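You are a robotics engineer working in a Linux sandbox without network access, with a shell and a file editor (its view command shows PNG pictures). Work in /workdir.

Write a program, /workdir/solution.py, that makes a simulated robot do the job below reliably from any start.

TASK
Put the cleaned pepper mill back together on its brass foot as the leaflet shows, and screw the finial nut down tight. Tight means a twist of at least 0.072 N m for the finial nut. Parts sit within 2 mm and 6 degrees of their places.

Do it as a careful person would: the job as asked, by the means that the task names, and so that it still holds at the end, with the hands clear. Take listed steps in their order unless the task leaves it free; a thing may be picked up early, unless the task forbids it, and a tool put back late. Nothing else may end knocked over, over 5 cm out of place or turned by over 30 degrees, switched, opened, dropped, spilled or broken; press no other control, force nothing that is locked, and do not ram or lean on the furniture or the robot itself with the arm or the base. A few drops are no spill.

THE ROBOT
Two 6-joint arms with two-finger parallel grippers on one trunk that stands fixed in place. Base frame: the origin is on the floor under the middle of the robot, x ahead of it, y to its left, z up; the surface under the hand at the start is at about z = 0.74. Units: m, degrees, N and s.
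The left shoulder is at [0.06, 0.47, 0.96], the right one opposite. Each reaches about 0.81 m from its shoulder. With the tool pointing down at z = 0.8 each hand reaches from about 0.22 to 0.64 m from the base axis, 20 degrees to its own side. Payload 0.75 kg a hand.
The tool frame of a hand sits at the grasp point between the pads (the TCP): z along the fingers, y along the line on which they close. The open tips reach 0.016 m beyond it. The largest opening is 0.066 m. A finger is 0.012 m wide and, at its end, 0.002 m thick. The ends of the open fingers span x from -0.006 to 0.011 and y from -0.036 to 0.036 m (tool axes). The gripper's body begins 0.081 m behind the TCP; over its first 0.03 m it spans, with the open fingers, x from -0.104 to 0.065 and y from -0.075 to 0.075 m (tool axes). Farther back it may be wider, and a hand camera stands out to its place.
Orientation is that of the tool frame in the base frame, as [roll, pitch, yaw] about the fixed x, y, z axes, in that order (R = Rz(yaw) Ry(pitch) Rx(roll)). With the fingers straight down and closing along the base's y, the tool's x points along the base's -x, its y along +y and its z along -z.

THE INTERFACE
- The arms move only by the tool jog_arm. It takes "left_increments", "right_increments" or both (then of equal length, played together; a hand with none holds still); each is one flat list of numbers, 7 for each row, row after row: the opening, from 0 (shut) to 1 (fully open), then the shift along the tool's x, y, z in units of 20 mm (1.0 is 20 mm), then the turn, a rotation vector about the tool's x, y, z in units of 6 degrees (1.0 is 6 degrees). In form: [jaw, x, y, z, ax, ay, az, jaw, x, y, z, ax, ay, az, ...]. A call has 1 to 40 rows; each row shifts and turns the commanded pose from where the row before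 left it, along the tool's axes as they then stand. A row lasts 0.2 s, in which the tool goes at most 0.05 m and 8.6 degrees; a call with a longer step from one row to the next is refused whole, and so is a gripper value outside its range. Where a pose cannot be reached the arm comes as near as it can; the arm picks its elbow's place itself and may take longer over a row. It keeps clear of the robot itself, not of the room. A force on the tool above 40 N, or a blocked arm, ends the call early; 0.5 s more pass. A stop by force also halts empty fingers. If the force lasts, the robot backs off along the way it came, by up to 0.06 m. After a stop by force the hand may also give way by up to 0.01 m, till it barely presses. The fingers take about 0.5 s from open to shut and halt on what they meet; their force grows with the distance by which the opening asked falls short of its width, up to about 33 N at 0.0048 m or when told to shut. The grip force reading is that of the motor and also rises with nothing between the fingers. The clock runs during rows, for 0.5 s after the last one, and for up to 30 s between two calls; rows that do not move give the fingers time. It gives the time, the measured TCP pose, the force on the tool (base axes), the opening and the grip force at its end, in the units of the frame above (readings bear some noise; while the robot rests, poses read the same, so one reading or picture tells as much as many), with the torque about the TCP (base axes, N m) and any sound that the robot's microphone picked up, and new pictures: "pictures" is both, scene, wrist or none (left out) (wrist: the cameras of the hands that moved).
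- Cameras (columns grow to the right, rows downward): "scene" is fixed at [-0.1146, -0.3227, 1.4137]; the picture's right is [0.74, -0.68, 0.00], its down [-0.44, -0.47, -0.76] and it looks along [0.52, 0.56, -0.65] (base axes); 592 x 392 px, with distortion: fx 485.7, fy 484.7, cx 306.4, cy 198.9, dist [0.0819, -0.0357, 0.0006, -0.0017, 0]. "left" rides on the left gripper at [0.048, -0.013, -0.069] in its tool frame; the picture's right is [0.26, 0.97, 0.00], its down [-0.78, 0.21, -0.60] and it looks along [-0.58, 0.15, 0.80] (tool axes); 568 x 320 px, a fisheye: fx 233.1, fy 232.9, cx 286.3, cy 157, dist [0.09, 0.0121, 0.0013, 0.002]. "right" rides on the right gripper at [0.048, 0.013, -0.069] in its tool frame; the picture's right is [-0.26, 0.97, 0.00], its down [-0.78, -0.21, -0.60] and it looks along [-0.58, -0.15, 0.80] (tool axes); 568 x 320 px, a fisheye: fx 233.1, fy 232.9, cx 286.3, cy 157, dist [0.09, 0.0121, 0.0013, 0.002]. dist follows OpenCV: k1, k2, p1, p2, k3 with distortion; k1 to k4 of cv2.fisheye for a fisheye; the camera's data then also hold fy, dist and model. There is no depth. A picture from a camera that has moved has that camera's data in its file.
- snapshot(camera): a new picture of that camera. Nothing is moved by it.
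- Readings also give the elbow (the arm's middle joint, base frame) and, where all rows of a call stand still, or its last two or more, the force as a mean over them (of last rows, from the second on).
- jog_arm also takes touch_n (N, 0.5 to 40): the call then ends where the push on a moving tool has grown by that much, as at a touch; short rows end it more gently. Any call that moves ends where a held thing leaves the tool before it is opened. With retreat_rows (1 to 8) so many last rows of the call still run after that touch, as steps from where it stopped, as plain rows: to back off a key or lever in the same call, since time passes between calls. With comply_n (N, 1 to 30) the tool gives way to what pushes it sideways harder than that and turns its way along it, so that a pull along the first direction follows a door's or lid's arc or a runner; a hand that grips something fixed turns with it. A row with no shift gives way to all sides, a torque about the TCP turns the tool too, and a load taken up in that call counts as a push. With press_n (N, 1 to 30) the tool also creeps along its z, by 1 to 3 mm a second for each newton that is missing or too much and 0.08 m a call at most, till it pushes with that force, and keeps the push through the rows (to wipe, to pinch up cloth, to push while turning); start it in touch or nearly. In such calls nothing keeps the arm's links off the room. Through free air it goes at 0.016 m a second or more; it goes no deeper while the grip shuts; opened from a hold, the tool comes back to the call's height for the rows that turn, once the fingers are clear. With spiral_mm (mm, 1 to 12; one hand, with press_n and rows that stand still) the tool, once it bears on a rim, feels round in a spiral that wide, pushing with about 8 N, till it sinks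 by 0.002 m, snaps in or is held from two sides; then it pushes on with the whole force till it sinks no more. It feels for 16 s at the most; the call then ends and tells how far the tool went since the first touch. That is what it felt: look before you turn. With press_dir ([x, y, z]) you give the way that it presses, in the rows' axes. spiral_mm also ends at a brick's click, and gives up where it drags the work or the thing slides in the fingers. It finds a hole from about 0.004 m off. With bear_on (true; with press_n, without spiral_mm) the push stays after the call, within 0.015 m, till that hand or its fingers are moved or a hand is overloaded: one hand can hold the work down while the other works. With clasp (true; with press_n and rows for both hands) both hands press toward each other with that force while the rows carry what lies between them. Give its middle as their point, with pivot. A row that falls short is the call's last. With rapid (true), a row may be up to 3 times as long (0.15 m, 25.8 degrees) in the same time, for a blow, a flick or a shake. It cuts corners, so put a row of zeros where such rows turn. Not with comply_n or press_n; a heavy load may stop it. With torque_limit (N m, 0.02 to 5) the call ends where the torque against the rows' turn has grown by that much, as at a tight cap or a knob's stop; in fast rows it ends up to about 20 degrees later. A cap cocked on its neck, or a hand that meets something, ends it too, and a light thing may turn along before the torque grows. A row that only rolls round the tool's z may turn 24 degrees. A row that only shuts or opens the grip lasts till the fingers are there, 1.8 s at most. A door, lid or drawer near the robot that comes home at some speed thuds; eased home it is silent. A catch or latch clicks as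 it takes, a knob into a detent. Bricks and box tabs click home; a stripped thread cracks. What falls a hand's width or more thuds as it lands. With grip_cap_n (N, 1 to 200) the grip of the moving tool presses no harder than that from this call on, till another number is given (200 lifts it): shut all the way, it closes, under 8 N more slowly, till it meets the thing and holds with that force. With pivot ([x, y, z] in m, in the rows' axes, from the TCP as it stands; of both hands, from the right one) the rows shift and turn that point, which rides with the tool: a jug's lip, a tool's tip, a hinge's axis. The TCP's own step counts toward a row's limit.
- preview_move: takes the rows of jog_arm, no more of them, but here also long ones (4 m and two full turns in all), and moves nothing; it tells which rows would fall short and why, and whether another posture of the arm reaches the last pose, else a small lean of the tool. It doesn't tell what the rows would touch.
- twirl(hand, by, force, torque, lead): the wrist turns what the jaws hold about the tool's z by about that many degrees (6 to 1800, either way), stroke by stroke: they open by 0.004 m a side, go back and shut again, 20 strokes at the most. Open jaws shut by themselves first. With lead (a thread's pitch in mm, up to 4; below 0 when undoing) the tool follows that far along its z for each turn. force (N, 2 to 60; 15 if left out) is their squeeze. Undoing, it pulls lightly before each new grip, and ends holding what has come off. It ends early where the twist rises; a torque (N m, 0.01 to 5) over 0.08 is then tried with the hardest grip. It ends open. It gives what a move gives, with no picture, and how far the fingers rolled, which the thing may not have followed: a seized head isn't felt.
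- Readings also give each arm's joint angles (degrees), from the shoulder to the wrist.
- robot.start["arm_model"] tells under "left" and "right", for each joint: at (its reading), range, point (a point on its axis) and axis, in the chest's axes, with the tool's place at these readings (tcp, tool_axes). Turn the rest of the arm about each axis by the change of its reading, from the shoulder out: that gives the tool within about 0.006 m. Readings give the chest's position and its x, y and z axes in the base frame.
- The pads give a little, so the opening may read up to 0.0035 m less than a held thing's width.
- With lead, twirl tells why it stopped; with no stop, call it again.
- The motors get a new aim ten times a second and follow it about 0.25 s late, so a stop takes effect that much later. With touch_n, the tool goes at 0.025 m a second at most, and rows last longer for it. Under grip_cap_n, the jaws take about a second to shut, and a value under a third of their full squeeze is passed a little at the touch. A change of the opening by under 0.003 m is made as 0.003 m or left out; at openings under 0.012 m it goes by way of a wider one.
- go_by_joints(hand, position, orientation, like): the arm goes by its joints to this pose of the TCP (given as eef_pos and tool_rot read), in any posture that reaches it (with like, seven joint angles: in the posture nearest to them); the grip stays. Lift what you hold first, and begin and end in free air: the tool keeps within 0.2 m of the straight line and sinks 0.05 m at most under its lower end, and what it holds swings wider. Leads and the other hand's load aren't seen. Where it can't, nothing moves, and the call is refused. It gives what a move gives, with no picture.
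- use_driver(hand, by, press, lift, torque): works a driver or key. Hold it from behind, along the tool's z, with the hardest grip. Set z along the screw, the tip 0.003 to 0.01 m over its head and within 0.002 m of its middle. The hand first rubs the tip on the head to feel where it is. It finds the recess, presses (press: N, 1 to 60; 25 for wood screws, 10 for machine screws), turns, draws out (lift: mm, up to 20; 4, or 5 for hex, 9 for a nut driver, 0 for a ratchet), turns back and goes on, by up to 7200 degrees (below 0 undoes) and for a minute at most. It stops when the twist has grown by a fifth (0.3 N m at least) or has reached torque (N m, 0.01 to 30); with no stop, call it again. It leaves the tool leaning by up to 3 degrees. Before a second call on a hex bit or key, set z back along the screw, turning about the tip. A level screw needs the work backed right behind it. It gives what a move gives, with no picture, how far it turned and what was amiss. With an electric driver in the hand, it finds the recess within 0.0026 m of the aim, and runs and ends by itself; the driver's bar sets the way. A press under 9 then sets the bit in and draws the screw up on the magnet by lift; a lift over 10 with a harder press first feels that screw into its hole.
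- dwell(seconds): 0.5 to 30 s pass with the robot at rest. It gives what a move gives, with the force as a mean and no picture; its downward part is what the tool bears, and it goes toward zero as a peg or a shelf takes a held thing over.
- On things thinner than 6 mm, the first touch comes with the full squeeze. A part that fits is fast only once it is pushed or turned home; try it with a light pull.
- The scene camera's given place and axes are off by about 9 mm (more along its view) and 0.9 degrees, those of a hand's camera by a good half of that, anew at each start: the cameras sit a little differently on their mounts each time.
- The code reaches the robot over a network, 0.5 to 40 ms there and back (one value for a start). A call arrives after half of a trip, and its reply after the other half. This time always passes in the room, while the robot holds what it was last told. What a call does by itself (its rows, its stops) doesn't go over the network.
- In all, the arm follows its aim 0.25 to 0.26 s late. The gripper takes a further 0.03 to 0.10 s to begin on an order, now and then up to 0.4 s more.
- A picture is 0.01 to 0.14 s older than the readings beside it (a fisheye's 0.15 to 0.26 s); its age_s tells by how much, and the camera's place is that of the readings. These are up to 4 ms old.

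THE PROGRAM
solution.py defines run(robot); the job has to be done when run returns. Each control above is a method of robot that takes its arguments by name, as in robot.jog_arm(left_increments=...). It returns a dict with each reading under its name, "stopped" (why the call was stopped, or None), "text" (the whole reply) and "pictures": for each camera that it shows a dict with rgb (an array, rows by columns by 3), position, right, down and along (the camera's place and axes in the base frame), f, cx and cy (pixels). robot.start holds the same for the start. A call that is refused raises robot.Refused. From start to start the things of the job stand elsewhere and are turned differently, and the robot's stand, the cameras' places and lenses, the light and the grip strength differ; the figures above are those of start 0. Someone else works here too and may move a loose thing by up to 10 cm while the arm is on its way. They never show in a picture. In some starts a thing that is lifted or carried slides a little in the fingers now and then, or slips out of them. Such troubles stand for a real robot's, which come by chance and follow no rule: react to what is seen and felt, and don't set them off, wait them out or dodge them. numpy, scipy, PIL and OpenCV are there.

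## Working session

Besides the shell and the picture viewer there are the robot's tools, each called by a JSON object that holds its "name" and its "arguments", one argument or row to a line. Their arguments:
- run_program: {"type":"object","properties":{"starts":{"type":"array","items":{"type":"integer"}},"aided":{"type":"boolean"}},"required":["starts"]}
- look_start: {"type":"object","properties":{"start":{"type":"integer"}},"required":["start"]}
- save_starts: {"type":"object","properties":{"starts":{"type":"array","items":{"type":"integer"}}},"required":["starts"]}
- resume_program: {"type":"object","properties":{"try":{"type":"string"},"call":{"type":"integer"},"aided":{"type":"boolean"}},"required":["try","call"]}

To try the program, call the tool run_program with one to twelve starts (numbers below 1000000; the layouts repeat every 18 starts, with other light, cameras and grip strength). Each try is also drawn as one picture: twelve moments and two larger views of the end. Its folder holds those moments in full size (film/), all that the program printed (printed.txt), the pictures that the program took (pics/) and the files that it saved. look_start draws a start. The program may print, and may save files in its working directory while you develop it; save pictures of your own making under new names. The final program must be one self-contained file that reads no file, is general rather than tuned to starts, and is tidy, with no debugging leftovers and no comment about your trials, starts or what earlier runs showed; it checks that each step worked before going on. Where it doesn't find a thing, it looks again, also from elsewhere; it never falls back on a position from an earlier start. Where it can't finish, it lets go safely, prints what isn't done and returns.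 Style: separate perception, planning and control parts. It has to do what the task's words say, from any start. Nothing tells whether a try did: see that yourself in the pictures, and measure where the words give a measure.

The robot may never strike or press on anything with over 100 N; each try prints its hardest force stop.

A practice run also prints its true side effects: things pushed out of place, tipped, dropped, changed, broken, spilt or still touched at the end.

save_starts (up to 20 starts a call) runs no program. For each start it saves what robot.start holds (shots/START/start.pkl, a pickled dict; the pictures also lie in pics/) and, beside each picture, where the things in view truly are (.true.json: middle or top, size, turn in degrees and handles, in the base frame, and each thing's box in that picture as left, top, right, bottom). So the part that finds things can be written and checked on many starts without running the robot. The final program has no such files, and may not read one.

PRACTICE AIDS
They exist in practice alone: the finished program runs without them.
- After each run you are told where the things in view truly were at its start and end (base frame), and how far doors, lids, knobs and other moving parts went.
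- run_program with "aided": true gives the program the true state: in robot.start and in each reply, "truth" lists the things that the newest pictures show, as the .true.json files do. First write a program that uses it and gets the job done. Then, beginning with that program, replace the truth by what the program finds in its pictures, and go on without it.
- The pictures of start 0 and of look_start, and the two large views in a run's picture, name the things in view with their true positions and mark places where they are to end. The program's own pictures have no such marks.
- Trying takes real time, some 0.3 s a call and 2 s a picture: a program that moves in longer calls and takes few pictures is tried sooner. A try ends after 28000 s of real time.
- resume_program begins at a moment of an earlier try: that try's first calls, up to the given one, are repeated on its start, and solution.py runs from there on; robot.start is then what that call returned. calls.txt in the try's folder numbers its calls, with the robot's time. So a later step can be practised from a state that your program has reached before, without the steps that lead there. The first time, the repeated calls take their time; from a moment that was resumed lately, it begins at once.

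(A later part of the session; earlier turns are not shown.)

{"name": "run_program", "arguments": {
  "starts": [0],
  "aided": true
}}

```text
start 0: the program ran to its end; ended at 64 s after 63 calls; force stops 0; side effects: none; picture: runs/002_start0/film.png
truly, at the start (base frame, m): mill foot middle [0.406, 0.215, 0.807], turned 147.0 degrees; cone burr middle [0.49, 0.203, 0.749], turned 158.0 degrees; ring burr middle [0.307, 0.099, 0.747], turned 117.0 degrees; spring middle [0.526, 0.352, 0.748], turned -53.0 degrees; shaft guide middle [0.301, 0.209, 0.744], turned 18.0 degrees; tall barrel middle [0.31, 0.408, 0.764], turned -67.0 degrees; brass band middle [0.3, -0.099, 0.746], turned -149.0 degrees; short barrel middle [0.448, 0.016, 0.754], turned -85.0 degrees; drive plate middle [0.532, 0.047, 0.746], turned 134.0 degrees; mill head middle [0.452, 0.33, 0.756], turned -45.0 degrees; finial nut middle [0.528, 0.132, 0.75], turned -85.0 degrees; pepper mill leaflet middle [0.675, 0.217, 0.873], turned -91.0 degrees
truly, at the end (base frame, m): mill foot middle [0.406, 0.215, 0.807], turned 147.0 degrees; cone burr middle [0.49, 0.203, 0.749], turned 158.0 degrees; ring burr middle [0.307, 0.099, 0.747], turned 117.0 degrees; spring middle [0.526, 0.352, 0.748], turned -53.0 degrees; shaft guide middle [0.301, 0.209, 0.744], turned 18.0 degrees; tall barrel middle [0.31, 0.408, 0.764], turned -67.0 degrees; brass band middle [0.3, -0.099, 0.746], turned -149.0 degrees; short barrel middle [0.448, 0.016, 0.754], turned -85.0 degrees; drive plate middle [0.532, 0.047, 0.746], turned 134.0 degrees; mill head middle [0.452, 0.33, 0.756], turned -45.0 degrees; finial nut middle [0.528, 0.132, 0.75], turned -85.0 degrees; pepper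 mill leaflet middle [0.675, 0.217, 0.873], turned -91.0 degrees
0.3009, 0.9939] [179.9, -0.3, -179.9]
x+1mm 19.8 [0.3473, 0.301, 0.9928] [179.7, -0.5, -179.9]
x+1mm 20.5 [0.3467, 0.3004, 0.9928] [179.8, -0.4, -179.9]
jaw 1 21.2 0.0661 0.1
jaw 0.75 22.2 0.0499 0.1
jaw 0.5 23.1 0.0331 0.0
jaw 0.25 24.1 0.0171 0.1
jaw 0 24.8 0.0 25.7
jaw 1 25.9 0.0658 0.1
t 27.7 err [-6.7 -3.   1.9] [-0.2581  0.8009 -0.5482] [-9.8, 3.5, -0.1] None
t 28.6 err [9.  2.7 6.2] [-0.3349 -1.103   0.7966] [1.0, 0.7, 3.0] None
t 29.9 err [-5.6  0.  -7. ] [ 0.5207  0.0955 -0.7004] [-8.6, 6.4, 0.1] None
t 30.9 err [ 6.2 -1.4  5.6] [-0.2576 -0.3016  0.5493] [1.9, 0.2, 4.1] None
t 32.2 err [-5.1  1.1 -7.7] [0.1732 0.7002 0.1989] [-11.0, 9.8, -1.4] None
t 33.1 err [ 3.1 -0.5 -4.9] [ 0.7824  0.2952 -0.252 ] [9.2, -6.8, -1.4] None
t 34.7 err [-0.8 -3.7 -1.2] [-0.4031 -0.8986 -0.4031] [8.4, -7.7, 0.5] None
t 35.8 err [-4.5  3.8  3.7] [-0.401   0.399   0.3014] [-11.6, 6.4, -2.1] None
t 37.0 err [ 5.1 -0.4  6.4] [-0.4996 -0.2009  0.1991] [1.3, -1.3, 3.6] None
t 38.1 err [ -2.2   3.8 -19. ] [ 0.9012  1.3992 -0.111 ] [0.2, 0.4, -5.9] None
t 39.8 err [13.   4.   1.7] [ 0.5945 -0.9036 -0.6953] [7.2, -9.8, 1.0] None
t 41.0 err [ 4.  -2.4 11.1] [-1.0979 -0.8029  0.2923] [1.8, -0.8, 3.5] None
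t 42.1 err [ -3.2   4.2 -17.6] [1.1972 0.8042 0.3916] [0.2, 0.7, -5.3] None
t 44.4 err [-3.  -5.2  6.4] [-1.1    0.001 -0.1  ] [-11.3, 2.6, -1.5] None
t 45.6 err [ 4.9 -4.2  6.6] [-0.4026 -0.5982 -0.5021] [2.2, -1.0, 2.8] None
t 46.8 err [ -6.2  -0.4 -17.4] [ 0.4015  1.6996 -0.1059] [-1.0, -0.2, -4.5] None
t 48.7 err [7.8 2.  4.1] [ 0.3011 -1.2997  0.1034] [8.2, -6.0, 0.5] None
t 49.9 err [ 3.  -1.4  7.4] [-0.2961 -0.9013  0.4976] [2.7, -0.4, 3.0] None
t 51.0 err [ -5.4   3.4 -10.8] [0.7991 1.0007 0.093 ] [-0.5, 0.3, -4.9] None
t 52.5 err [ 4.5 -5.1  2.6] [-1.1003 -0.1981 -0.2019] [7.4, -1.4, -0.1] None
t 53.7 err [0.8 0.3 5.5] [-0.301  -0.5995 -0.2016] [1.6, 0.3, 3.3] None
t 54.8 err [-5.1  1.1 -8.9] [ 0.0019  1.1    -0.2   ] [-0.5, -0.5, -4.9] None
t 56.4 err [-0.1  4.1  4. ] [ 0.3009 -0.1987  0.5005] [-8.7, 3.9, -2.4] None
t 57.5 err [ 7.2 -1.4  6.7] [ 0.0016 -0.6     0.3   ] [0.9, 0.3, 3.2] None
t 58.6 err [ -5.3   1.  -15.4] [0.4958 1.6013 0.293 ] [-0.8, 0.2, -4.8] None
t 60.5 err [-0.4  0.4  8.2] [ 0.1965 -0.5014 -0.7991] [-4.6, 3.2, 0.5] None
t 61.7 err [ 3.3 -1.8 -0.5] [ 0.1995 -0.6002 -0.099 ] [12.3, -8.2, -0.4] None
t 62.8 err [-1.5 -1.5  2.6] [-0.3005 -0.2995 -0.2008] [-12.1, 8.9, -2.0] None
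t 64.3 err [ 1.8 -0.3 -3.1] [0.0987 0.5003 0.2996] [8.8, -6.4, -1.1] None
```

```bash
cd /workdir && ls -R runs/002_start0 | head -100; cut -c1-600 runs/002_start0/printed.txt | head -75; head -20 runs/002_start0/calls.txt | cut -c1-250
```

```text
runs/002_start0:
calls.txt
film
film.png
log.pkl
pics
printed.txt
solution.py

runs/002_start0/film:
00_0s.png
01_5s.png
02_10s.png
03_21s.png
04_26s.png
05_32s.png
06_38s.png
07_44s.png
08_50s.png
09_62s.png
10_64s.png
11_64s.png

runs/002_start0/pics:
000_left.json
000_left.png
000_right.json
000_right.png
000_scene.json
000_scene.png
033_left.json
033_left.png
034_left.json
034_left.png
035_left.json
035_left.png
036_left.json
036_left.png
037_left.json
037_left.png
038_left.json
038_left.png
040_left.json
040_left.png
041_left.json
041_left.png
042_left.json
042_left.png
043_left.json
043_left.png
044_left.json
044_left.png
046_left.json
046_left.png
049_left.json
049_left.png
053_left.json
053_left.png
057_left.json
057_left.png
060_left.json
060_left.png
064_left.json
064_left.png
068_left.json
068_left.png
071_left.json
071_left.png
074_left.json
074_left.png
074_scene.json
074_scene.png
/workdir/runs/002_start0 ['Refused', 'start']
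[{'name': 'mill foot', 'centre': [0.406, 0.215, 0.807], 'size': [0.064, 0.064, 0.134], 'yaw': 147.0, 'tilt': 0, 'foot_top_z': [0.74, 0.874]}, {'name': 'cone burr', 'centre': [0.49, 0.203, 0.749], 'size': [0.023, 0.023, 0.017], 'yaw': 158.0, 'tilt': 0, 'foot_top_z': [0.74, 0.757]}, {'name': 'ring burr', 'centre': [0.307, 0.099, 0.747], 'size': [0.032, 0.032, 0.014], 'yaw': 117.0, 'tilt': 0, 'foot_top_z': [0.74, 0.754]}, {'name': 'spring', 'centre': [0.526, 0.352, 0.748], 'size': [0.014, 0.014, 0.016], 'yaw': -53.0, 'tilt': 0, 'foot_top_z': [0.74, 0.756]}, {'name': 'shaft guide', 'centre': [0.30
t 0.8 err [ 3.8  0.9 -1. ] [ 0.3     0.5    -0.0013] [9.1, -3.5, 1.7] None
time: 0.8
left_eef_pos: [0.3538, 0.3009, 0.999]
left_tool_rot: [179.7, -0.5, -180.0]
left_ft_force: [9.1, -3.5, 1.7]
left_ft_torque: [0.06, 0.04, -0.11]
left_finger_gap: 0.0661
left_grip_force: 0.0
left_joint angles: [29.9, -2.2, 0.0, 104.5, 0.0, 78.4, 29.9]
left_elbow: [0.101, 0.4459, 1.262]
right_eef_pos: [0.2876, -0.0106, 1.0391]
right_tool_rot: [-178.7, -0.6, -179.6]
right_ft_force: [-0.8, 0.9, -0.3]
right_ft_torque: [-0.02, 0.0, -0.03]
right_finger_gap: 0.0661
right_grip_force: 0.1
right_joint angles: [63.7, 36.7, 0.0, 39.0, 0.0, 105.7, 63.2]
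right_elbow: [0.161, -0.2669, 1.1649]
left joints allow a turn about the tool's z of: [200.0, -140.0]
chest position: [-0.0, -0.0001, 0.96]
chest axes: [[1.0, 0.0, 0.0], [0.0, 1.0, 0.0], [0.0, 0.0, 1.0]]
dict_keys(['stopped', 'text', 'time', 'left_eef_pos', 'left_tool_rot', 'left_ft_force', 'left_ft_torque', 'left_finger_gap', 'left_grip_force', 'left_joint angles', 'left_elbow', 'right_eef_pos', 'right_tool_rot', 'right_ft_force', 'right_ft_torque', 'right_finger_gap', 'right_grip_force', 'right_joint angles', 'right_elbow', "left joints allow a turn about the tool's z of", 'chest position', 'chest axes', 'truth', 'pictures'])
1.5 [0.3531, 0.3014, 0.9984] [179.7, -0.5, -180.0]
2.2 [0.353, 0.3014, 0.9984] [179.7, -0.5, -180.0]
2.9 [0.3529, 0.3013, 0.9983] [179.7, -0.5, -180.0]
y+1mm 3.7 [0.3528, 0.3013, 0.9983] [179.7, -0.5, -180.0]
y+1mm 4.4 [0.3524, 0.3015, 0.9984] [179.7, -0.5, -180.0]
y+1mm 5.1 [0.3522, 0.3016, 0.9988] [179.8, -0.4, -180.0]
y+1mm 5.9 [0.3511, 0.3022, 0.9988] [179.8, -0.4, -180.0]
y+1mm 6.6 [0.3506, 0.3027, 0.9983] [179.8, -0.4, 179.8]
y+1mm 7.3 [0.3505, 0.3028, 0.9984] [179.8, -0.4, 179.8]
y-1mm 8.1 [0.3505, 0.3029, 0.9983] [179.8, -0.4, 179.8]
y-1mm 8.8 [0.3504, 0.3029, 0.9983] [179.8, -0.4, 179.8]
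y-1mm 9.5 [0.3504, 0.303, 0.9984] [179.8, -0.4, 179.8]
y-1mm 10.3 [0.3504, 0.3029, 0.9984] [179.8, -0.4, 179.9]
y-1mm 11.0 [0.3504, 0.3029, 0.9984] [179.8, -0.4, -179.9]
y-1mm 11.7 [0.3504, 0.3028, 0.9985] [179.8, -0.4, -179.9]
z+1mm 12.5 [0.3504, 0.3027, 0.9986] [179.8, -0.4, -179.9]
z+1mm 13.2 [0.351, 0.3024, 0.9986] [179.9, -0.2, -179.9]
z+1mm 13.9 [0.3515, 0.302, 0.9985] [-180.0, -0.1, -179.9]
z+1mm 14.7 [0.3523, 0.3016, 0.9985] [-179.9, 0.1, -179.9]
z+1mm 15.4 [0.3518, 0.3016, 0.9975] [-179.9, 0.1, -179.9]
z+1mm 16.1 [0.3521, 0.3015, 0.9973] [-179.9, 0.2, -179.9]
x+1mm 16.9 [0.3517, 0.301, 0.9971] [-179.9, 0.1, -179.9]
x+1mm 17.6 [0.3505, 0.3012, 0.9957] [180.0, 0.0, -179.9]
x+1mm 18.3 [0.3494, 0.3015, 0.9944] [179.9, -0.2, -179.9]
x+1mm 19.1 [0.3487, 0.3009, 0.9939] [179.9, -0.3, -179.9]
x+1mm 19.8 [0.3473, 0.301, 0.9928] [179.7, -0.5, -179.9]
x+1mm 20.5 [0.3467, 0.3004, 0.9928] [179.8, -0.4, -179.9]
jaw 1 21.2 0.0661 0.1
jaw 0.75 22.2 0.0499 0.1
jaw 0.5 23.1 0.0331 0.0
jaw 0.25 24.1 0.0171 0.1
jaw 0 24.8 0.0 25.7
jaw 1 25.9 0.0658 0.1
t 27.7 err [-6.7 -3.   1.9] [-0.2581  0.8009 -0.5482] [-9.8, 3.5, -0.1] None
t 28.6 err [9.  2.7 6.2] [-0.3349 -1.103   0.7966] [1.0, 0.7, 3.0] None
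t 29.9 err [-5.6  0.  -7. ] [ 0.5207  0.0955 -0.7004] [-8.6, 6.4, 0.1] None
t 30.9 err [ 6.2 -1.4  5.6] [-0.2576 -0.3016  0.5493] [1.9, 0.2, 4.1] None
t 32.2 err [-5.1  1.1 -7.7] [0.1732 0.7002 0.1989] [-11.0, 9.8, -1.4] None
t 33.1 err [ 3.1 -0.5 -4.9] [ 0.7824  0.2952 -0.252 ] [9.2, -6.8, -1.4] None
t 34.7 err [-0.8 -3.7 -1.2] [-0.4031 -0.8986 -0.4031] [8.4, -7.7, 0.5] None
t 35.8 err [-4.5  3.8  3.7] [-0.401   0.399   0.3014] [-11.6, 6.4, -2.1] None
t 37.0 err [ 5.1 -0.4  6.4] [-0.4996 -0.2009  0.1991] [1.3, -1.3, 3.6] None
t 38.1 err [ -2.2   3.8 -19. ] [ 0.9012  1.3992 -0.111 ] [0.2, 0.4, -5.9] None
t 39.8 err [13.   4.   1.7] [ 0.5945 -0.9036 -0.6953] [7.2, -9.8, 1.0] None
t 41.0 err [ 4.  -2.4 11.1] [-1.0979 -0.8029  0.2923] [1.8, -0.8, 3.5] None
t 42.1 err [ -3.2   4.2 -17.6] [1.1972 0.8042 0.3916] [0.2, 0.7, -5.3] None
t 44.4 err [-3.  -5.2  6.4] [-1.1    0.001 -0.1  ] [-11.3, 2.6, -1.5] None
t 45.6 err [ 4.9 -4.2  6.6] [-0.4026 -0.5982 -0.5021] [2.2, -1.0, 2.8] None
t 46.8 err [ -6.2  -0.4 -17.4] [ 0.4015  1.6996 -0.1059] [-1.0, -0.2, -4.5] None
t 48.7 err [7.8 2.  4.1] [ 0.3011 -1.2997  0.1034] [8.2, -6.0, 0.5] None
t 49.9 err [ 3.  -1.4  7.4] [-0.2961 -0.9013  0.4976] [2.7, -0.4, 3.0] None
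1 0.8 s jog_arm
2 1.5 s jog_arm
3 2.2 s jog_arm
4 2.9 s jog_arm
5 3.7 s jog_arm
6 4.4 s jog_arm
7 5.1 s jog_arm
8 5.9 s jog_arm
9 6.6 s jog_arm
10 7.3 s jog_arm
11 8.1 s jog_arm
12 8.8 s jog_arm
13 9.5 s jog_arm
14 10.3 s jog_arm
15 11.0 s jog_arm
16 11.7 s jog_arm
17 12.5 s jog_arm
18 13.2 s jog_arm
19 13.9 s jog_arm
20 14.7 s jog_arm
```

View /workdir/runs/002_start0/film.png

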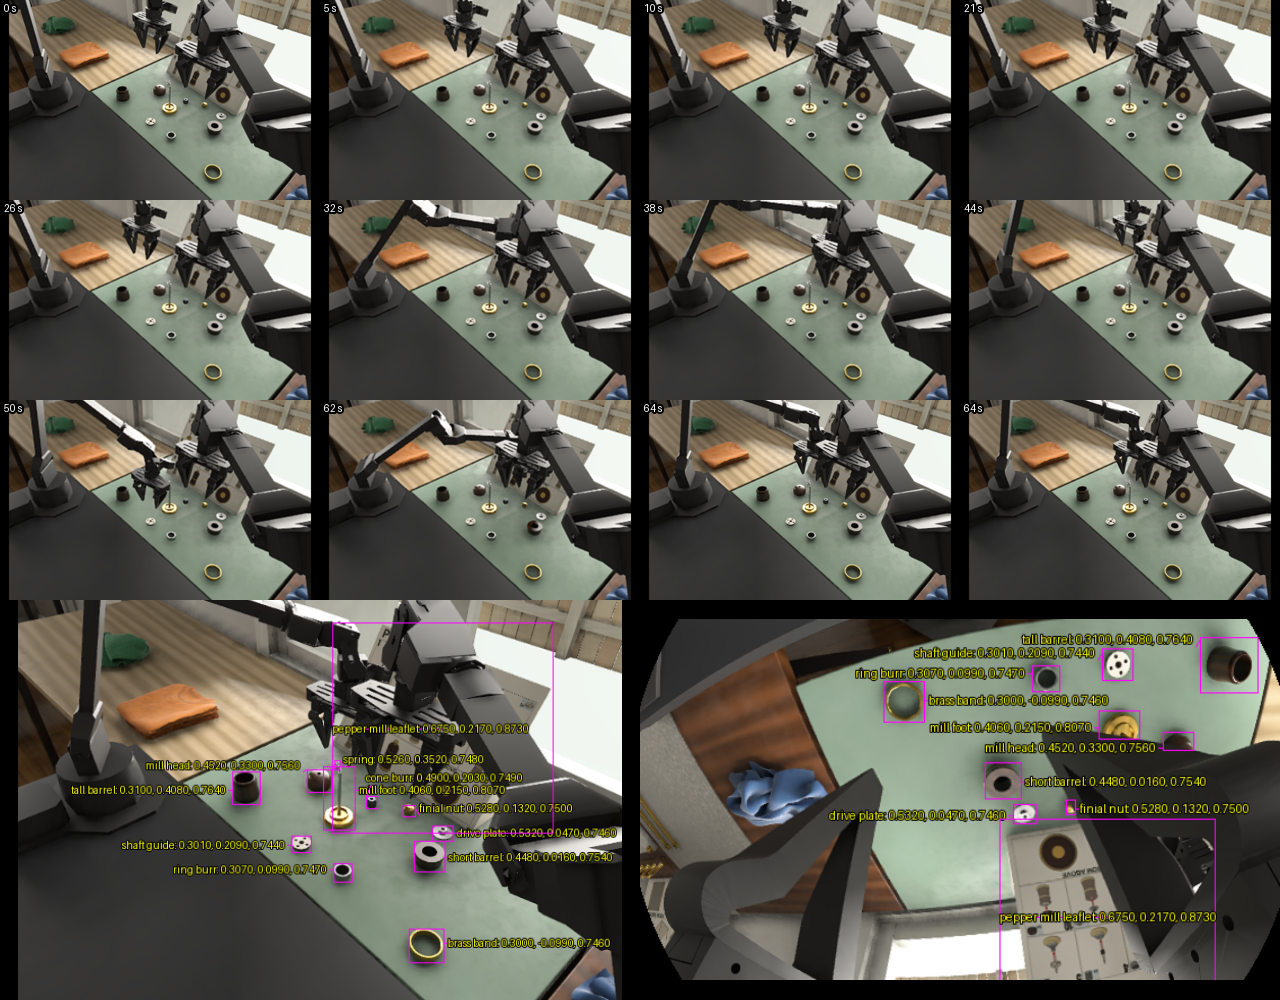

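```bash
cd /workdir && cat > dev/mont.py <<'EOF'
import cv2,numpy as np,sys
def mont(ims,cols,out,scale=1,labels=None):
    ims=[cv2.imread(i) if isinstance(i,str) else i for i in ims]
    ims=[cv2.resize(i,None,fx=scale,fy=scale,interpolation=cv2.INTER_CUBIC) if scale!=1 else i.copy() for i in ims]
    H=max(i.shape[0] for i in ims);W=max(i.shape[1] for i in ims)
    ims=[cv2.copyMakeBorder(i,0,H-i.shape[0],0,W-i.shape[1],0) for i in ims]
    if labels:
        for i,l in zip(ims,labels): cv2.putText(i,str(l),(3,14),0,0.45,(0,255,255),1)
    while len(ims)%cols: ims.append(np.zeros_like(ims[0]))
    cv2.imwrite(out,np.vstack([np.hstack(ims[r:r+cols]) for r in range(0,len(ims),cols)]))
if __name__=='__main__':
    import os
    mont(sys.argv[4:],int(sys.argv[2]),sys.argv[1],float(sys.argv[3]),[os.path.basename(a) for a in sys.argv[4:]])
EOF
P=runs/002_start0/pics
python3 -c "
import sys;sys.path.insert(0,'dev')
from mont import *
mont([cv2.imread('$P/%03d_left.png'%i)[::-1,::-1] for i in (40,41,42,43,44,46)],2,'v/a.png',1.6)
"
python3 dev/mont.py v/b.png 2 1.6 $P/0{49,53,57,60,64,68,71,74}_left.png
python3 dev/mont.py v/c.png 3 1 $P/03{3,4,5,6,7,8}_left.png
```

```text
(no output)
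```

View /workdir/v/a.png

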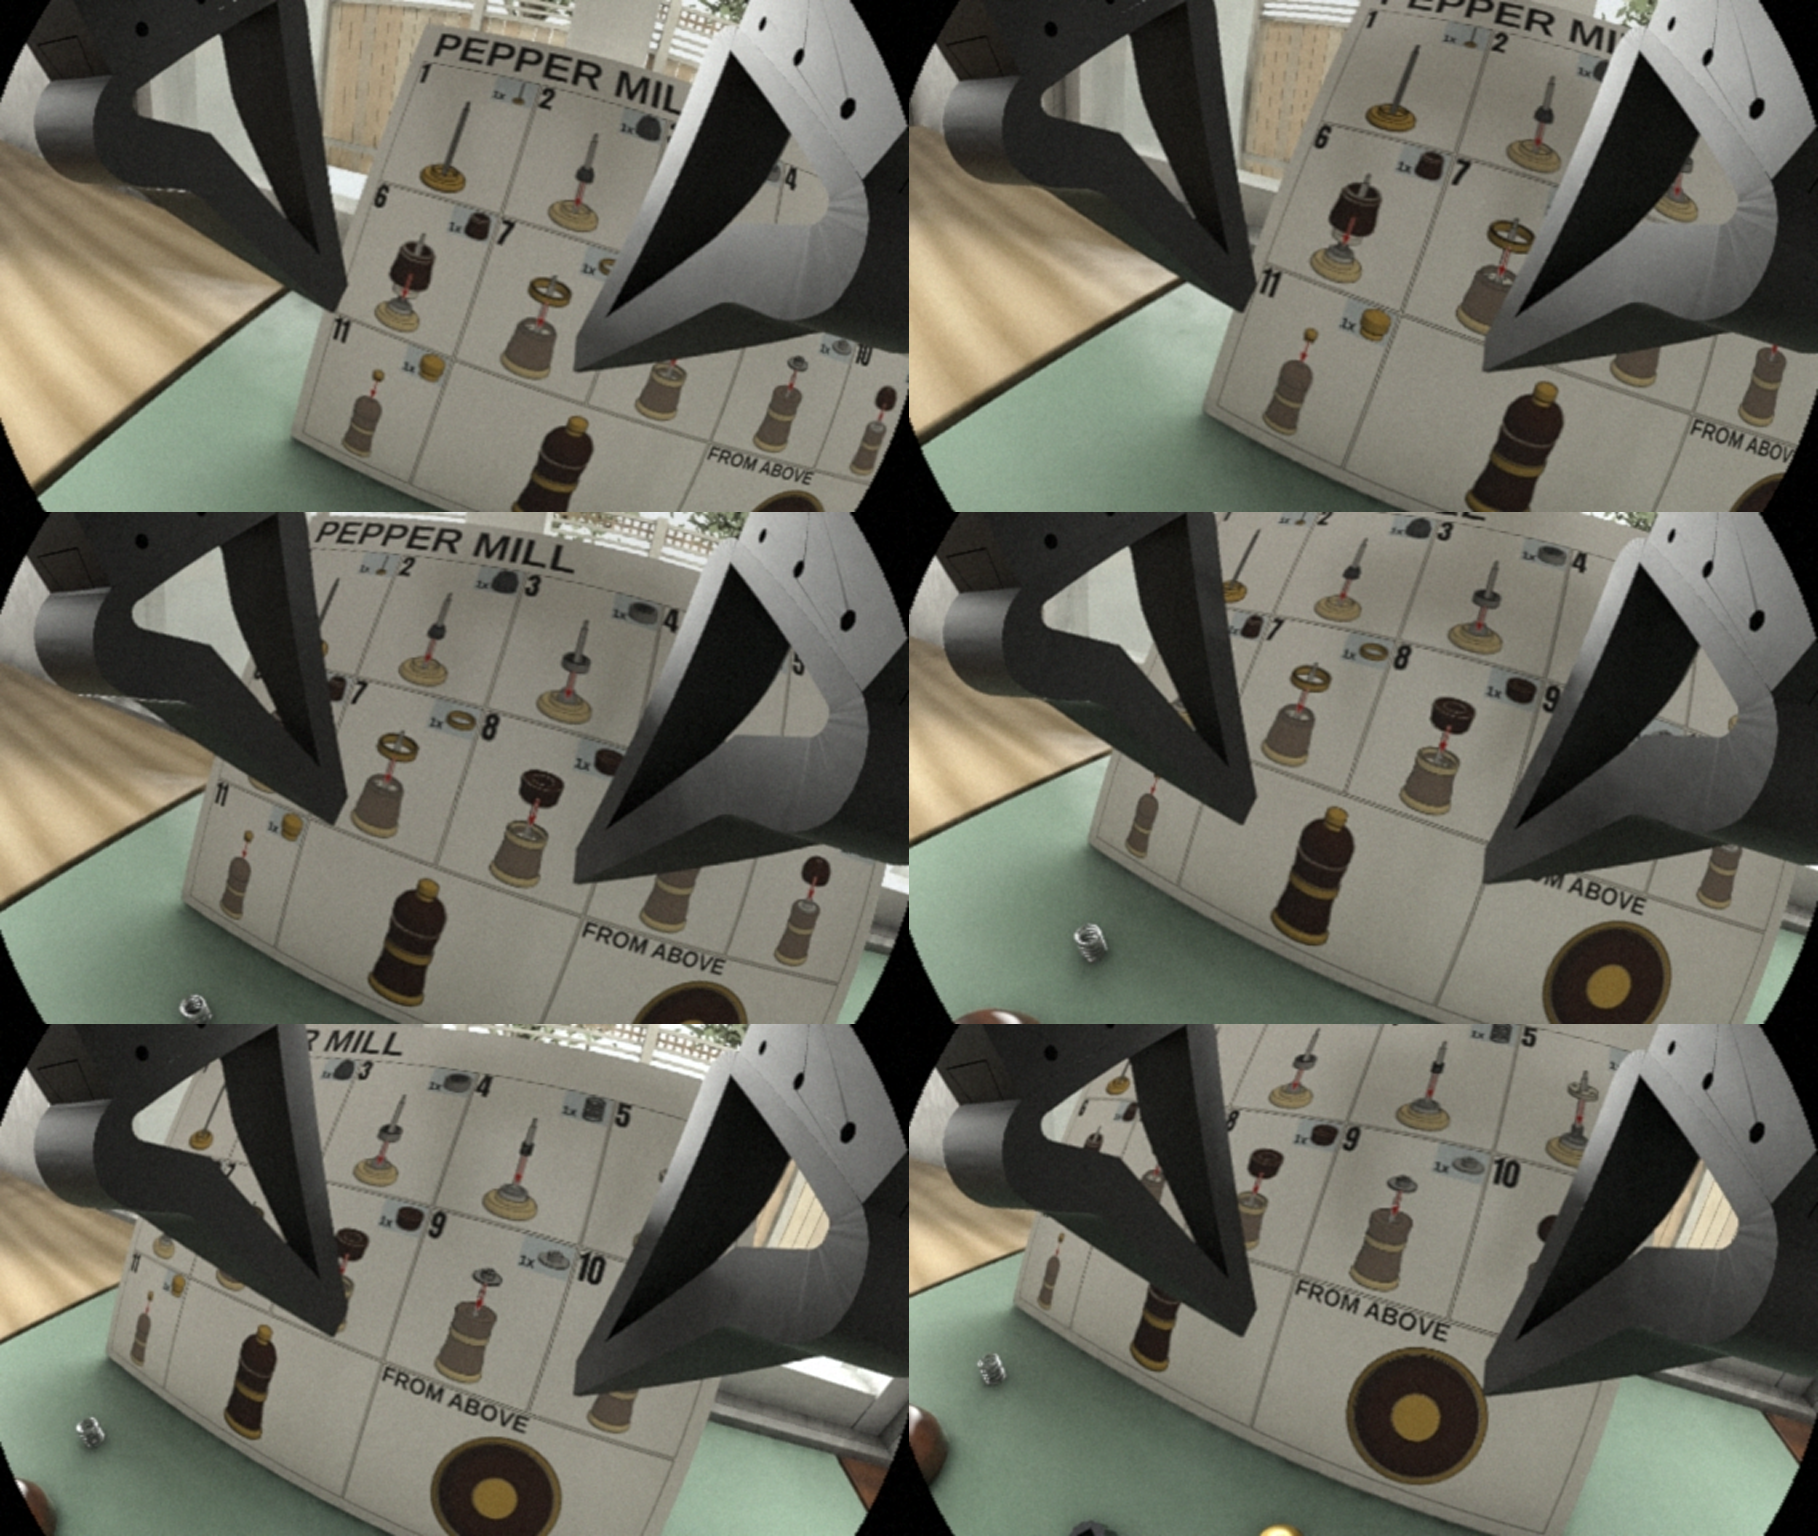

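View /workdir/v/b.png

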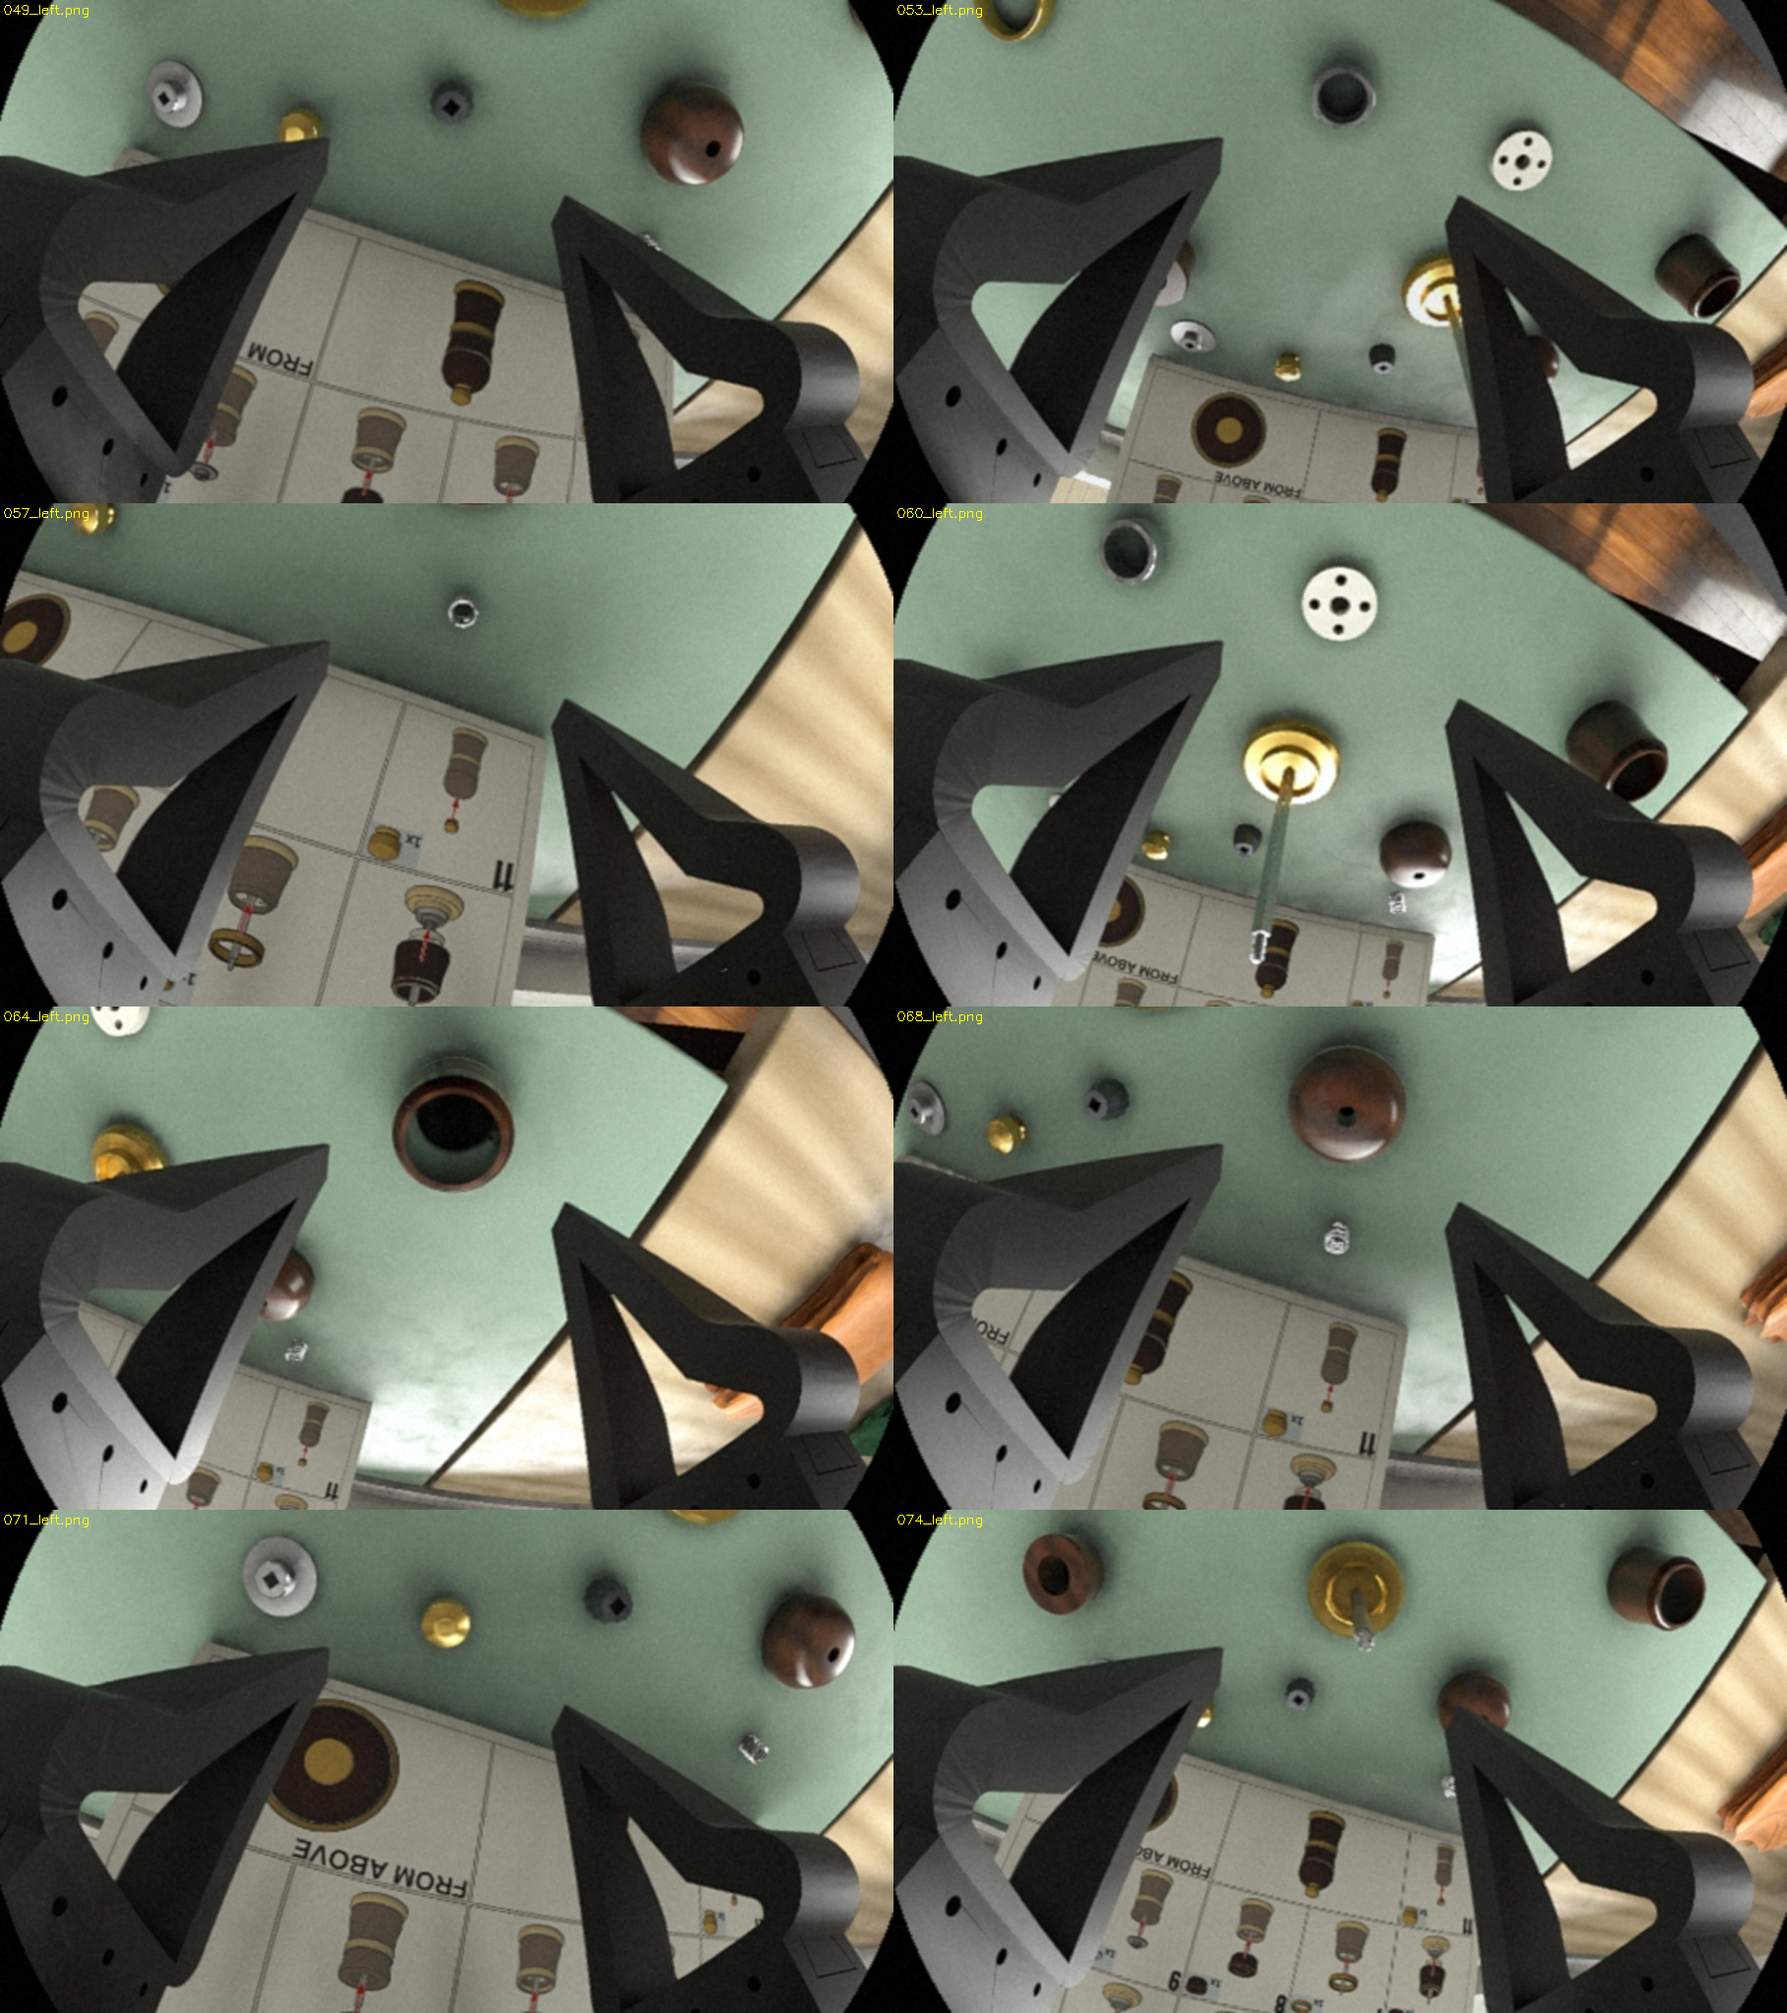

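View /workdir/v/c.png

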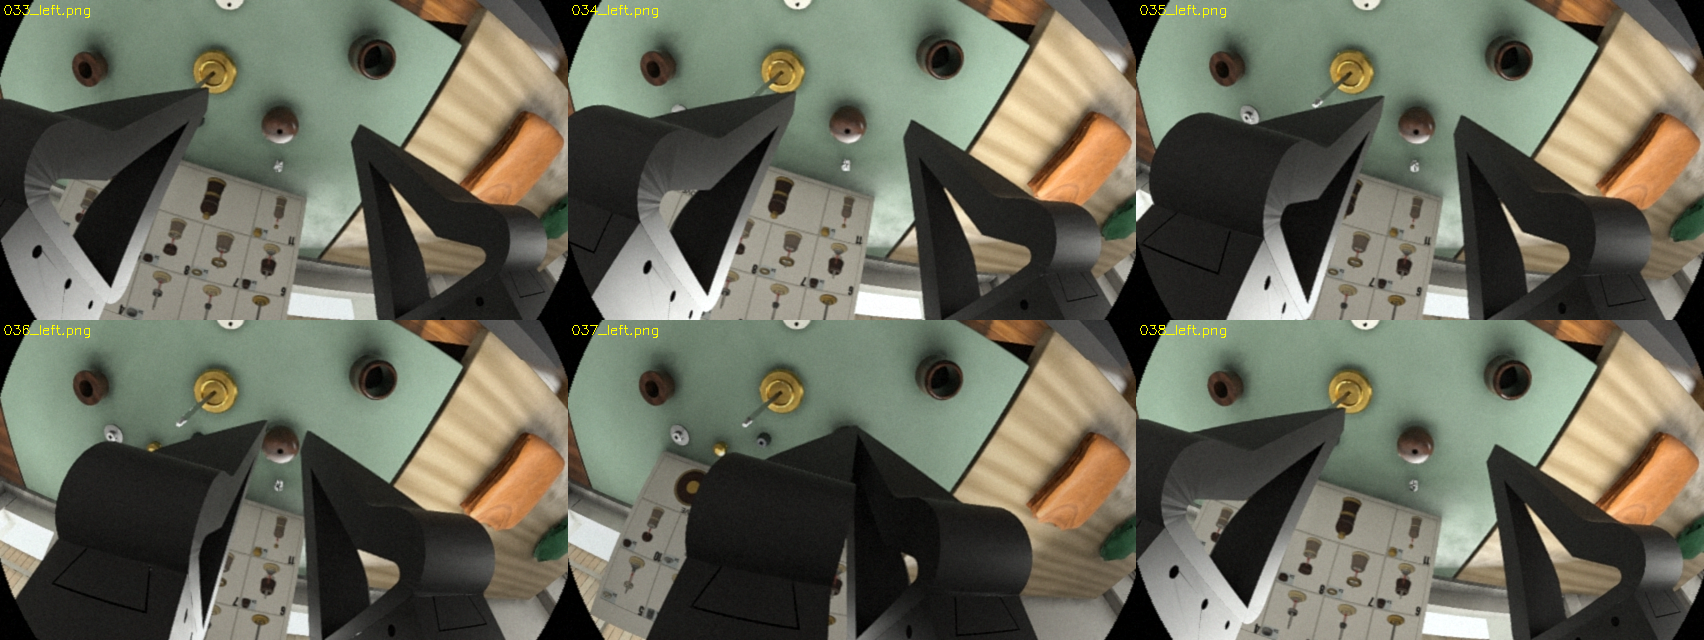

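```bash
cd /workdir && cat > dev/lib0.py <<'EOF'
import numpy as np, pickle, os, time
from scipy.spatial.transform import Rotation as Ro
np.set_printoptions(precision=3,suppress=True,linewidth=200)
DOWN=np.diag([-1.,1,-1])
def rot(v): return Ro.from_rotvec(v).as_matrix()
def rv(R): return Ro.from_matrix(R).as_rotvec()
def Rz(d): return rot([0,0,np.radians(d)])
def Ry(d): return rot([0,np.radians(d),0])
def Rx(d): return rot([np.radians(d),0,0])
def pose(r,h): return np.array(r[h+'_eef_pos']),Ro.from_euler('xyz',r[h+'_tool_rot'],degrees=True).as_matrix()
J6=[0,1,3,4,5,6]
class Kin:
    def __init__(s,start,h):
        m=start['arm_model'][h];c=np.array(start['chest position'])
        s.q0=np.radians(m['at'])[J6];s.pt=np.array(m['point'])[J6]+c;s.ax=np.array(m['axis'])[J6]
        s.ax/=np.linalg.norm(s.ax,axis=1)[:,None]
        s.p0=np.array(m['tcp'])+c;s.R0=Ro.from_matrix(np.array(m['tool_axes']).T).as_matrix()
    def fk(s,q,jac=False):
        R=np.eye(3);t=np.zeros(3);A=[];P=[]
        for a,p,d in zip(s.ax,s.pt,q-s.q0):
            A.append(R@a);P.append(R@p+t)
            Q=rot(a*d);t=t+R@(p-Q@p);R=R@Q
        p=R@s.p0+t
        if not jac: return p,R@s.R0
        A=np.array(A);P=np.array(P)
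        return p,R@s.R0,np.vstack([np.cross(A,p-P).T,A.T])
    def ik(s,p,R,q):
        q=q.copy()
        for i in range(50):
            a,B,J=s.fk(q,True);e=np.r_[p-a,rv(R@B.T)]
            if np.abs(e).max()<1e-7:break
            d=np.linalg.solve(J.T@J+1e-6*np.eye(6),J.T@e);q+=d*min(1,0.3/np.abs(d).max())
        return q
class Arm:
    def __init__(s,robot,h,log):
        s.robot=robot;s.h=h;s.r=robot.start;s.p,s.R=pose(s.r,h);s.jaw=1;s.log=log
        s.k=Kin(robot.start,h)
    def path(s,poses,jaw=None,step=0.04,ang=8,hold=0,**kw):
        if jaw is not None:s.jaw=jaw
        out=[]
        for p1,R1 in poses:
            p1=np.array(p1,float)
            v=rv(s.R.T@R1);d=p1-s.p
            n=int(max(1,np.ceil(np.linalg.norm(d)/step),np.ceil(np.degrees(np.linalg.norm(v))/ang)))
            for i in range(n):
                out.append([s.jaw,*(s.R.T@d/n/0.02),*(np.degrees(v)/n/6)])
                s.R=s.R@rot(v/n)
            s.p=p1
        out+=[[s.jaw,0,0,0,0,0,0]]*hold
        pic=kw.pop('pictures','none')
        for i in range(0,len(out),40):
            s.r=s.robot.jog_arm(**{s.h+'_increments':[float(x) for r in out[i:i+40] for x in r]},pictures=pic if i+40>=len(out) else 'none',**kw)
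            if s.r['stopped']: print('STOPPED',s.r['stopped']);break
        s.r['cmd']=(s.h,s.p.copy(),s.R.copy());s.log.append(s.r)
        return s.r
    def go(s,p,R=None,**kw): return s.path([(p,s.R if R is None else R)],**kw)
    def meas(s): return pose(s.r,s.h)
    def qread(s): return np.radians(s.r[s.h+'_joint angles'])[J6]
    def qm(s): return s.k.ik(*s.meas(),s.qread())
    def qc(s): return s.k.ik(s.p,s.R,s.qread())
    def snap(s,tag=None,cam=None):
        r=s.robot.snapshot(camera=cam or s.h);r['tag']=tag;r['last']={k:v for k,v in s.r.items() if k!='pictures'};s.log.append(r);return r
EOF
cat > solution.py <<'EOF'
import sys;sys.path.insert(0,'/workdir/dev')
from lib0 import *
def run(robot):
    log=[];A=Arm(robot,'left',log);t0=time.time()
    def rep(tag):
        p,R=A.meas()
        print(tag,'t %.1f'%A.r['time'],'cmd-meas q',np.degrees(A.qc()-A.qm()),'fk',np.degrees(A.qm()-A.qread()).round(2),'err',(p-A.p)*1000,A.r['left_ft_force'])
    A.go(A.p,hold=2);rep('still')
    for P in ([0.38,0.2,0.93],[0.5,0.3,0.8],[0.3,0.0,0.82]):
        if P[2]<0.9:
            A.go([*A.p[:2],0.95]);A.go([*P[:2],0.95])
        A.go(P,DOWN,hold=2);rep('at')
        q=A.qc()
        for sg in (1,-1,1,-1):
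            A.path([A.k.fk(q+sg*np.radians([2,1.5,1.5,4,3,4])),A.k.fk(q)],hold=3,step=0.01);rep('from %d'%sg)
            if P[2]>0.9: A.snap('from%d'%sg)
        for sg in (1,-1):
            A.path([A.k.fk(q+sg*(-1)**i*np.radians([1.5,1.5,1.5,3,2,3])*(1-i/12)) for i in range(13)],hold=2,step=0.05,ang=8.5);rep('dither %d'%sg)
            if P[2]>0.9: r=A.snap('dither')
    print(r.keys(),r['text'])
    A.go([*A.p[:2],0.95])
    print(time.time()-t0)
    pickle.dump(log,open('log.pkl','wb'))
EOF
```

```text
(no output)
```

{"name": "run_program", "arguments": {
  "starts": [0],
  "aided": true
}}

```text
start 0: the program ran to its end; ended at 62 s after 33 calls; force stops 1, the hardest at 40 N; side effects: none; picture: runs/003_start0/film.png
truly, at the start (base frame, m): mill foot middle [0.406, 0.215, 0.807], turned 147.0 degrees; cone burr middle [0.49, 0.203, 0.749], turned 158.0 degrees; ring burr middle [0.307, 0.099, 0.747], turned 117.0 degrees; spring middle [0.526, 0.352, 0.748], turned -53.0 degrees; shaft guide middle [0.301, 0.209, 0.744], turned 18.0 degrees; tall barrel middle [0.31, 0.408, 0.764], turned -67.0 degrees; brass band middle [0.3, -0.099, 0.746], turned -149.0 degrees; short barrel middle [0.448, 0.016, 0.754], turned -85.0 degrees; drive plate middle [0.532, 0.047, 0.746], turned 134.0 degrees; mill head middle [0.452, 0.33, 0.756], turned -45.0 degrees; finial nut middle [0.528, 0.132, 0.75], turned -85.0 degrees; pepper mill leaflet middle [0.675, 0.217, 0.873], turned -91.0 degrees
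truly, at the end (base frame, m): mill foot middle [0.406, 0.215, 0.807], turned 147.0 degrees; cone burr middle [0.49, 0.203, 0.749], turned 158.0 degrees; ring burr middle [0.307, 0.099, 0.747], turned 117.0 degrees; spring middle [0.526, 0.352, 0.748], turned -53.0 degrees; shaft guide middle [0.301, 0.209, 0.744], turned 18.0 degrees; tall barrel middle [0.31, 0.408, 0.764], turned -67.0 degrees; brass band middle [0.3, -0.099, 0.746], turned -149.0 degrees; short barrel middle [0.448, 0.016, 0.754], turned -85.0 degrees; drive plate middle [0.532, 0.047, 0.746], turned 134.0 degrees; mill head middle [0.452, 0.33, 0.756], turned -45.0 degrees; finial nut middle [0.528, 0.132, 0.75], turned -85.0 degrees; pepper mill leaflet middle [0.675, 0.217, 0.873], turned -91.0 degrees
.05  0.01  0.02 -0.02 -0.  ] err [ 2.3  0.2 -1.4] [5.3, -3.3, 0.9]
at t 26.2 cmd-meas q [ 0.021  0.18   0.553 -0.115 -0.158 -0.413] fk [-0.02 -0.01  0.11 -0.06 -0.04 -0.04] err [ 3.2 -1.4  3.9] [0.0, 0.6, 3.5]
from 1 t 29.4 cmd-meas q [-0.385 -1.086 -0.317 -0.458 -0.382 -0.12 ] fk [-0.01 -0.04 -0.02  0.08  0.09 -0.14] err [ -7.7  -1.8 -10.2] [0.5, -0.7, -5.3]
from -1 t 32.5 cmd-meas q [ 0.34   0.065  0.566 -0.253 -0.339  0.581] fk [-0.03  0.01 -0.   -0.02 -0.06 -0.04] err [3.2 1.  3. ] [-2.0, 1.7, 2.1]
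from 1 t 35.6 cmd-meas q [-0.504 -1.164  0.188 -0.153 -0.696 -0.511] fk [ 0.01  0.04  0.07 -0.02  0.   -0.05] err [-5.9 -2.6 -8.7] [-2.5, -0.1, -3.6]
from -1 t 38.8 cmd-meas q [ 0.337  0.101  0.747 -0.037 -0.087  0.259] fk [-0.03 -0.03  0.01 -0.04 -0.01  0.09] err [5.4 0.8 4.1] [1.8, 0.3, 2.6]
dither 1 t 43.1 cmd-meas q [-0.196 -0.539  0.378 -0.153 -0.434 -0.31 ] fk [ 0.    0.01 -0.02  0.08  0.04 -0.05] err [-1.3 -1.7 -2.8] [-1.1, 0.6, -1.6]
dither -1 t 47.4 cmd-meas q [-0.024 -0.412  0.531 -0.156 -0.175 -0.137] fk [-0.07 -0.01 -0.07 -0.02  0.08 -0.02] err [ 1.3 -1.2 -1.1] [6.6, -1.9, -0.9]
at t 51.6 cmd-meas q [  8.08   14.679  -0.629   0.429 -14.128   8.105] fk [-0.04 -0.05  0.02  0.02  0.02 -0.04] err [ 45.8  66.3 128.5] [-4.7, 6.9, 0.9]
from 1 t 52.4 cmd-meas q [  8.089  14.657  -0.65    0.429 -14.085   8.114] fk [-0.05 -0.03  0.04  0.02 -0.02 -0.04] err [ 45.9  66.3 128.2] [-5.1, 7.7, 0.1]
from -1 t 54.9 cmd-meas q [  8.302  14.355   0.481   1.041 -13.866   8.345] fk [ 0.04 -0.03  0.11  0.01 -0.04  0.02] err [ 52.3  64.1 131.5] [2.9, -1.0, 2.5]
from 1 t 55.6 cmd-meas q [  8.28   14.253   0.502   0.794 -13.959   8.357] fk [ 0.06  0.07 -0.01  0.05  0.06  0.01] err [ 51.3  63.7 130.7] [1.8, -1.6, 2.6]
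from -1 t 58.8 cmd-meas q [  8.469  14.173   0.636   0.766 -14.148   8.751] fk [-0.03 -0.05  0.16 -0.02 -0.05 -0.08] err [ 52.5  64.7 130.7] [3.0, -2.9, 2.6]
dither 1 t 59.5 cmd-meas q [  8.449  14.137   0.313   0.722 -14.069   8.633] fk [-0.01 -0.01  0.08  0.03 -0.03  0.04] err [ 51.6  65.4 128.7] [3.9, -4.0, 2.4]
dither -1 t 60.6 cmd-meas q [  8.296  14.143   0.549   1.169 -14.245   8.316] fk [-0.06 -0.02  0.15 -0.02 -0.06  0.05] err [ 52.   65.2 130. ] [4.7, -3.8, 2.4]
dict_keys(['stopped', 'text', 'taken', 'truth', 'pictures', 'tag', 'last']) taken
STOPPED stopped in row 4 (left hand): the force on the tool passed its limit at 40 N (the readings are from after the stop) (hand on the other arm); the commanded pose is now the measured one
38.51932096481323
```

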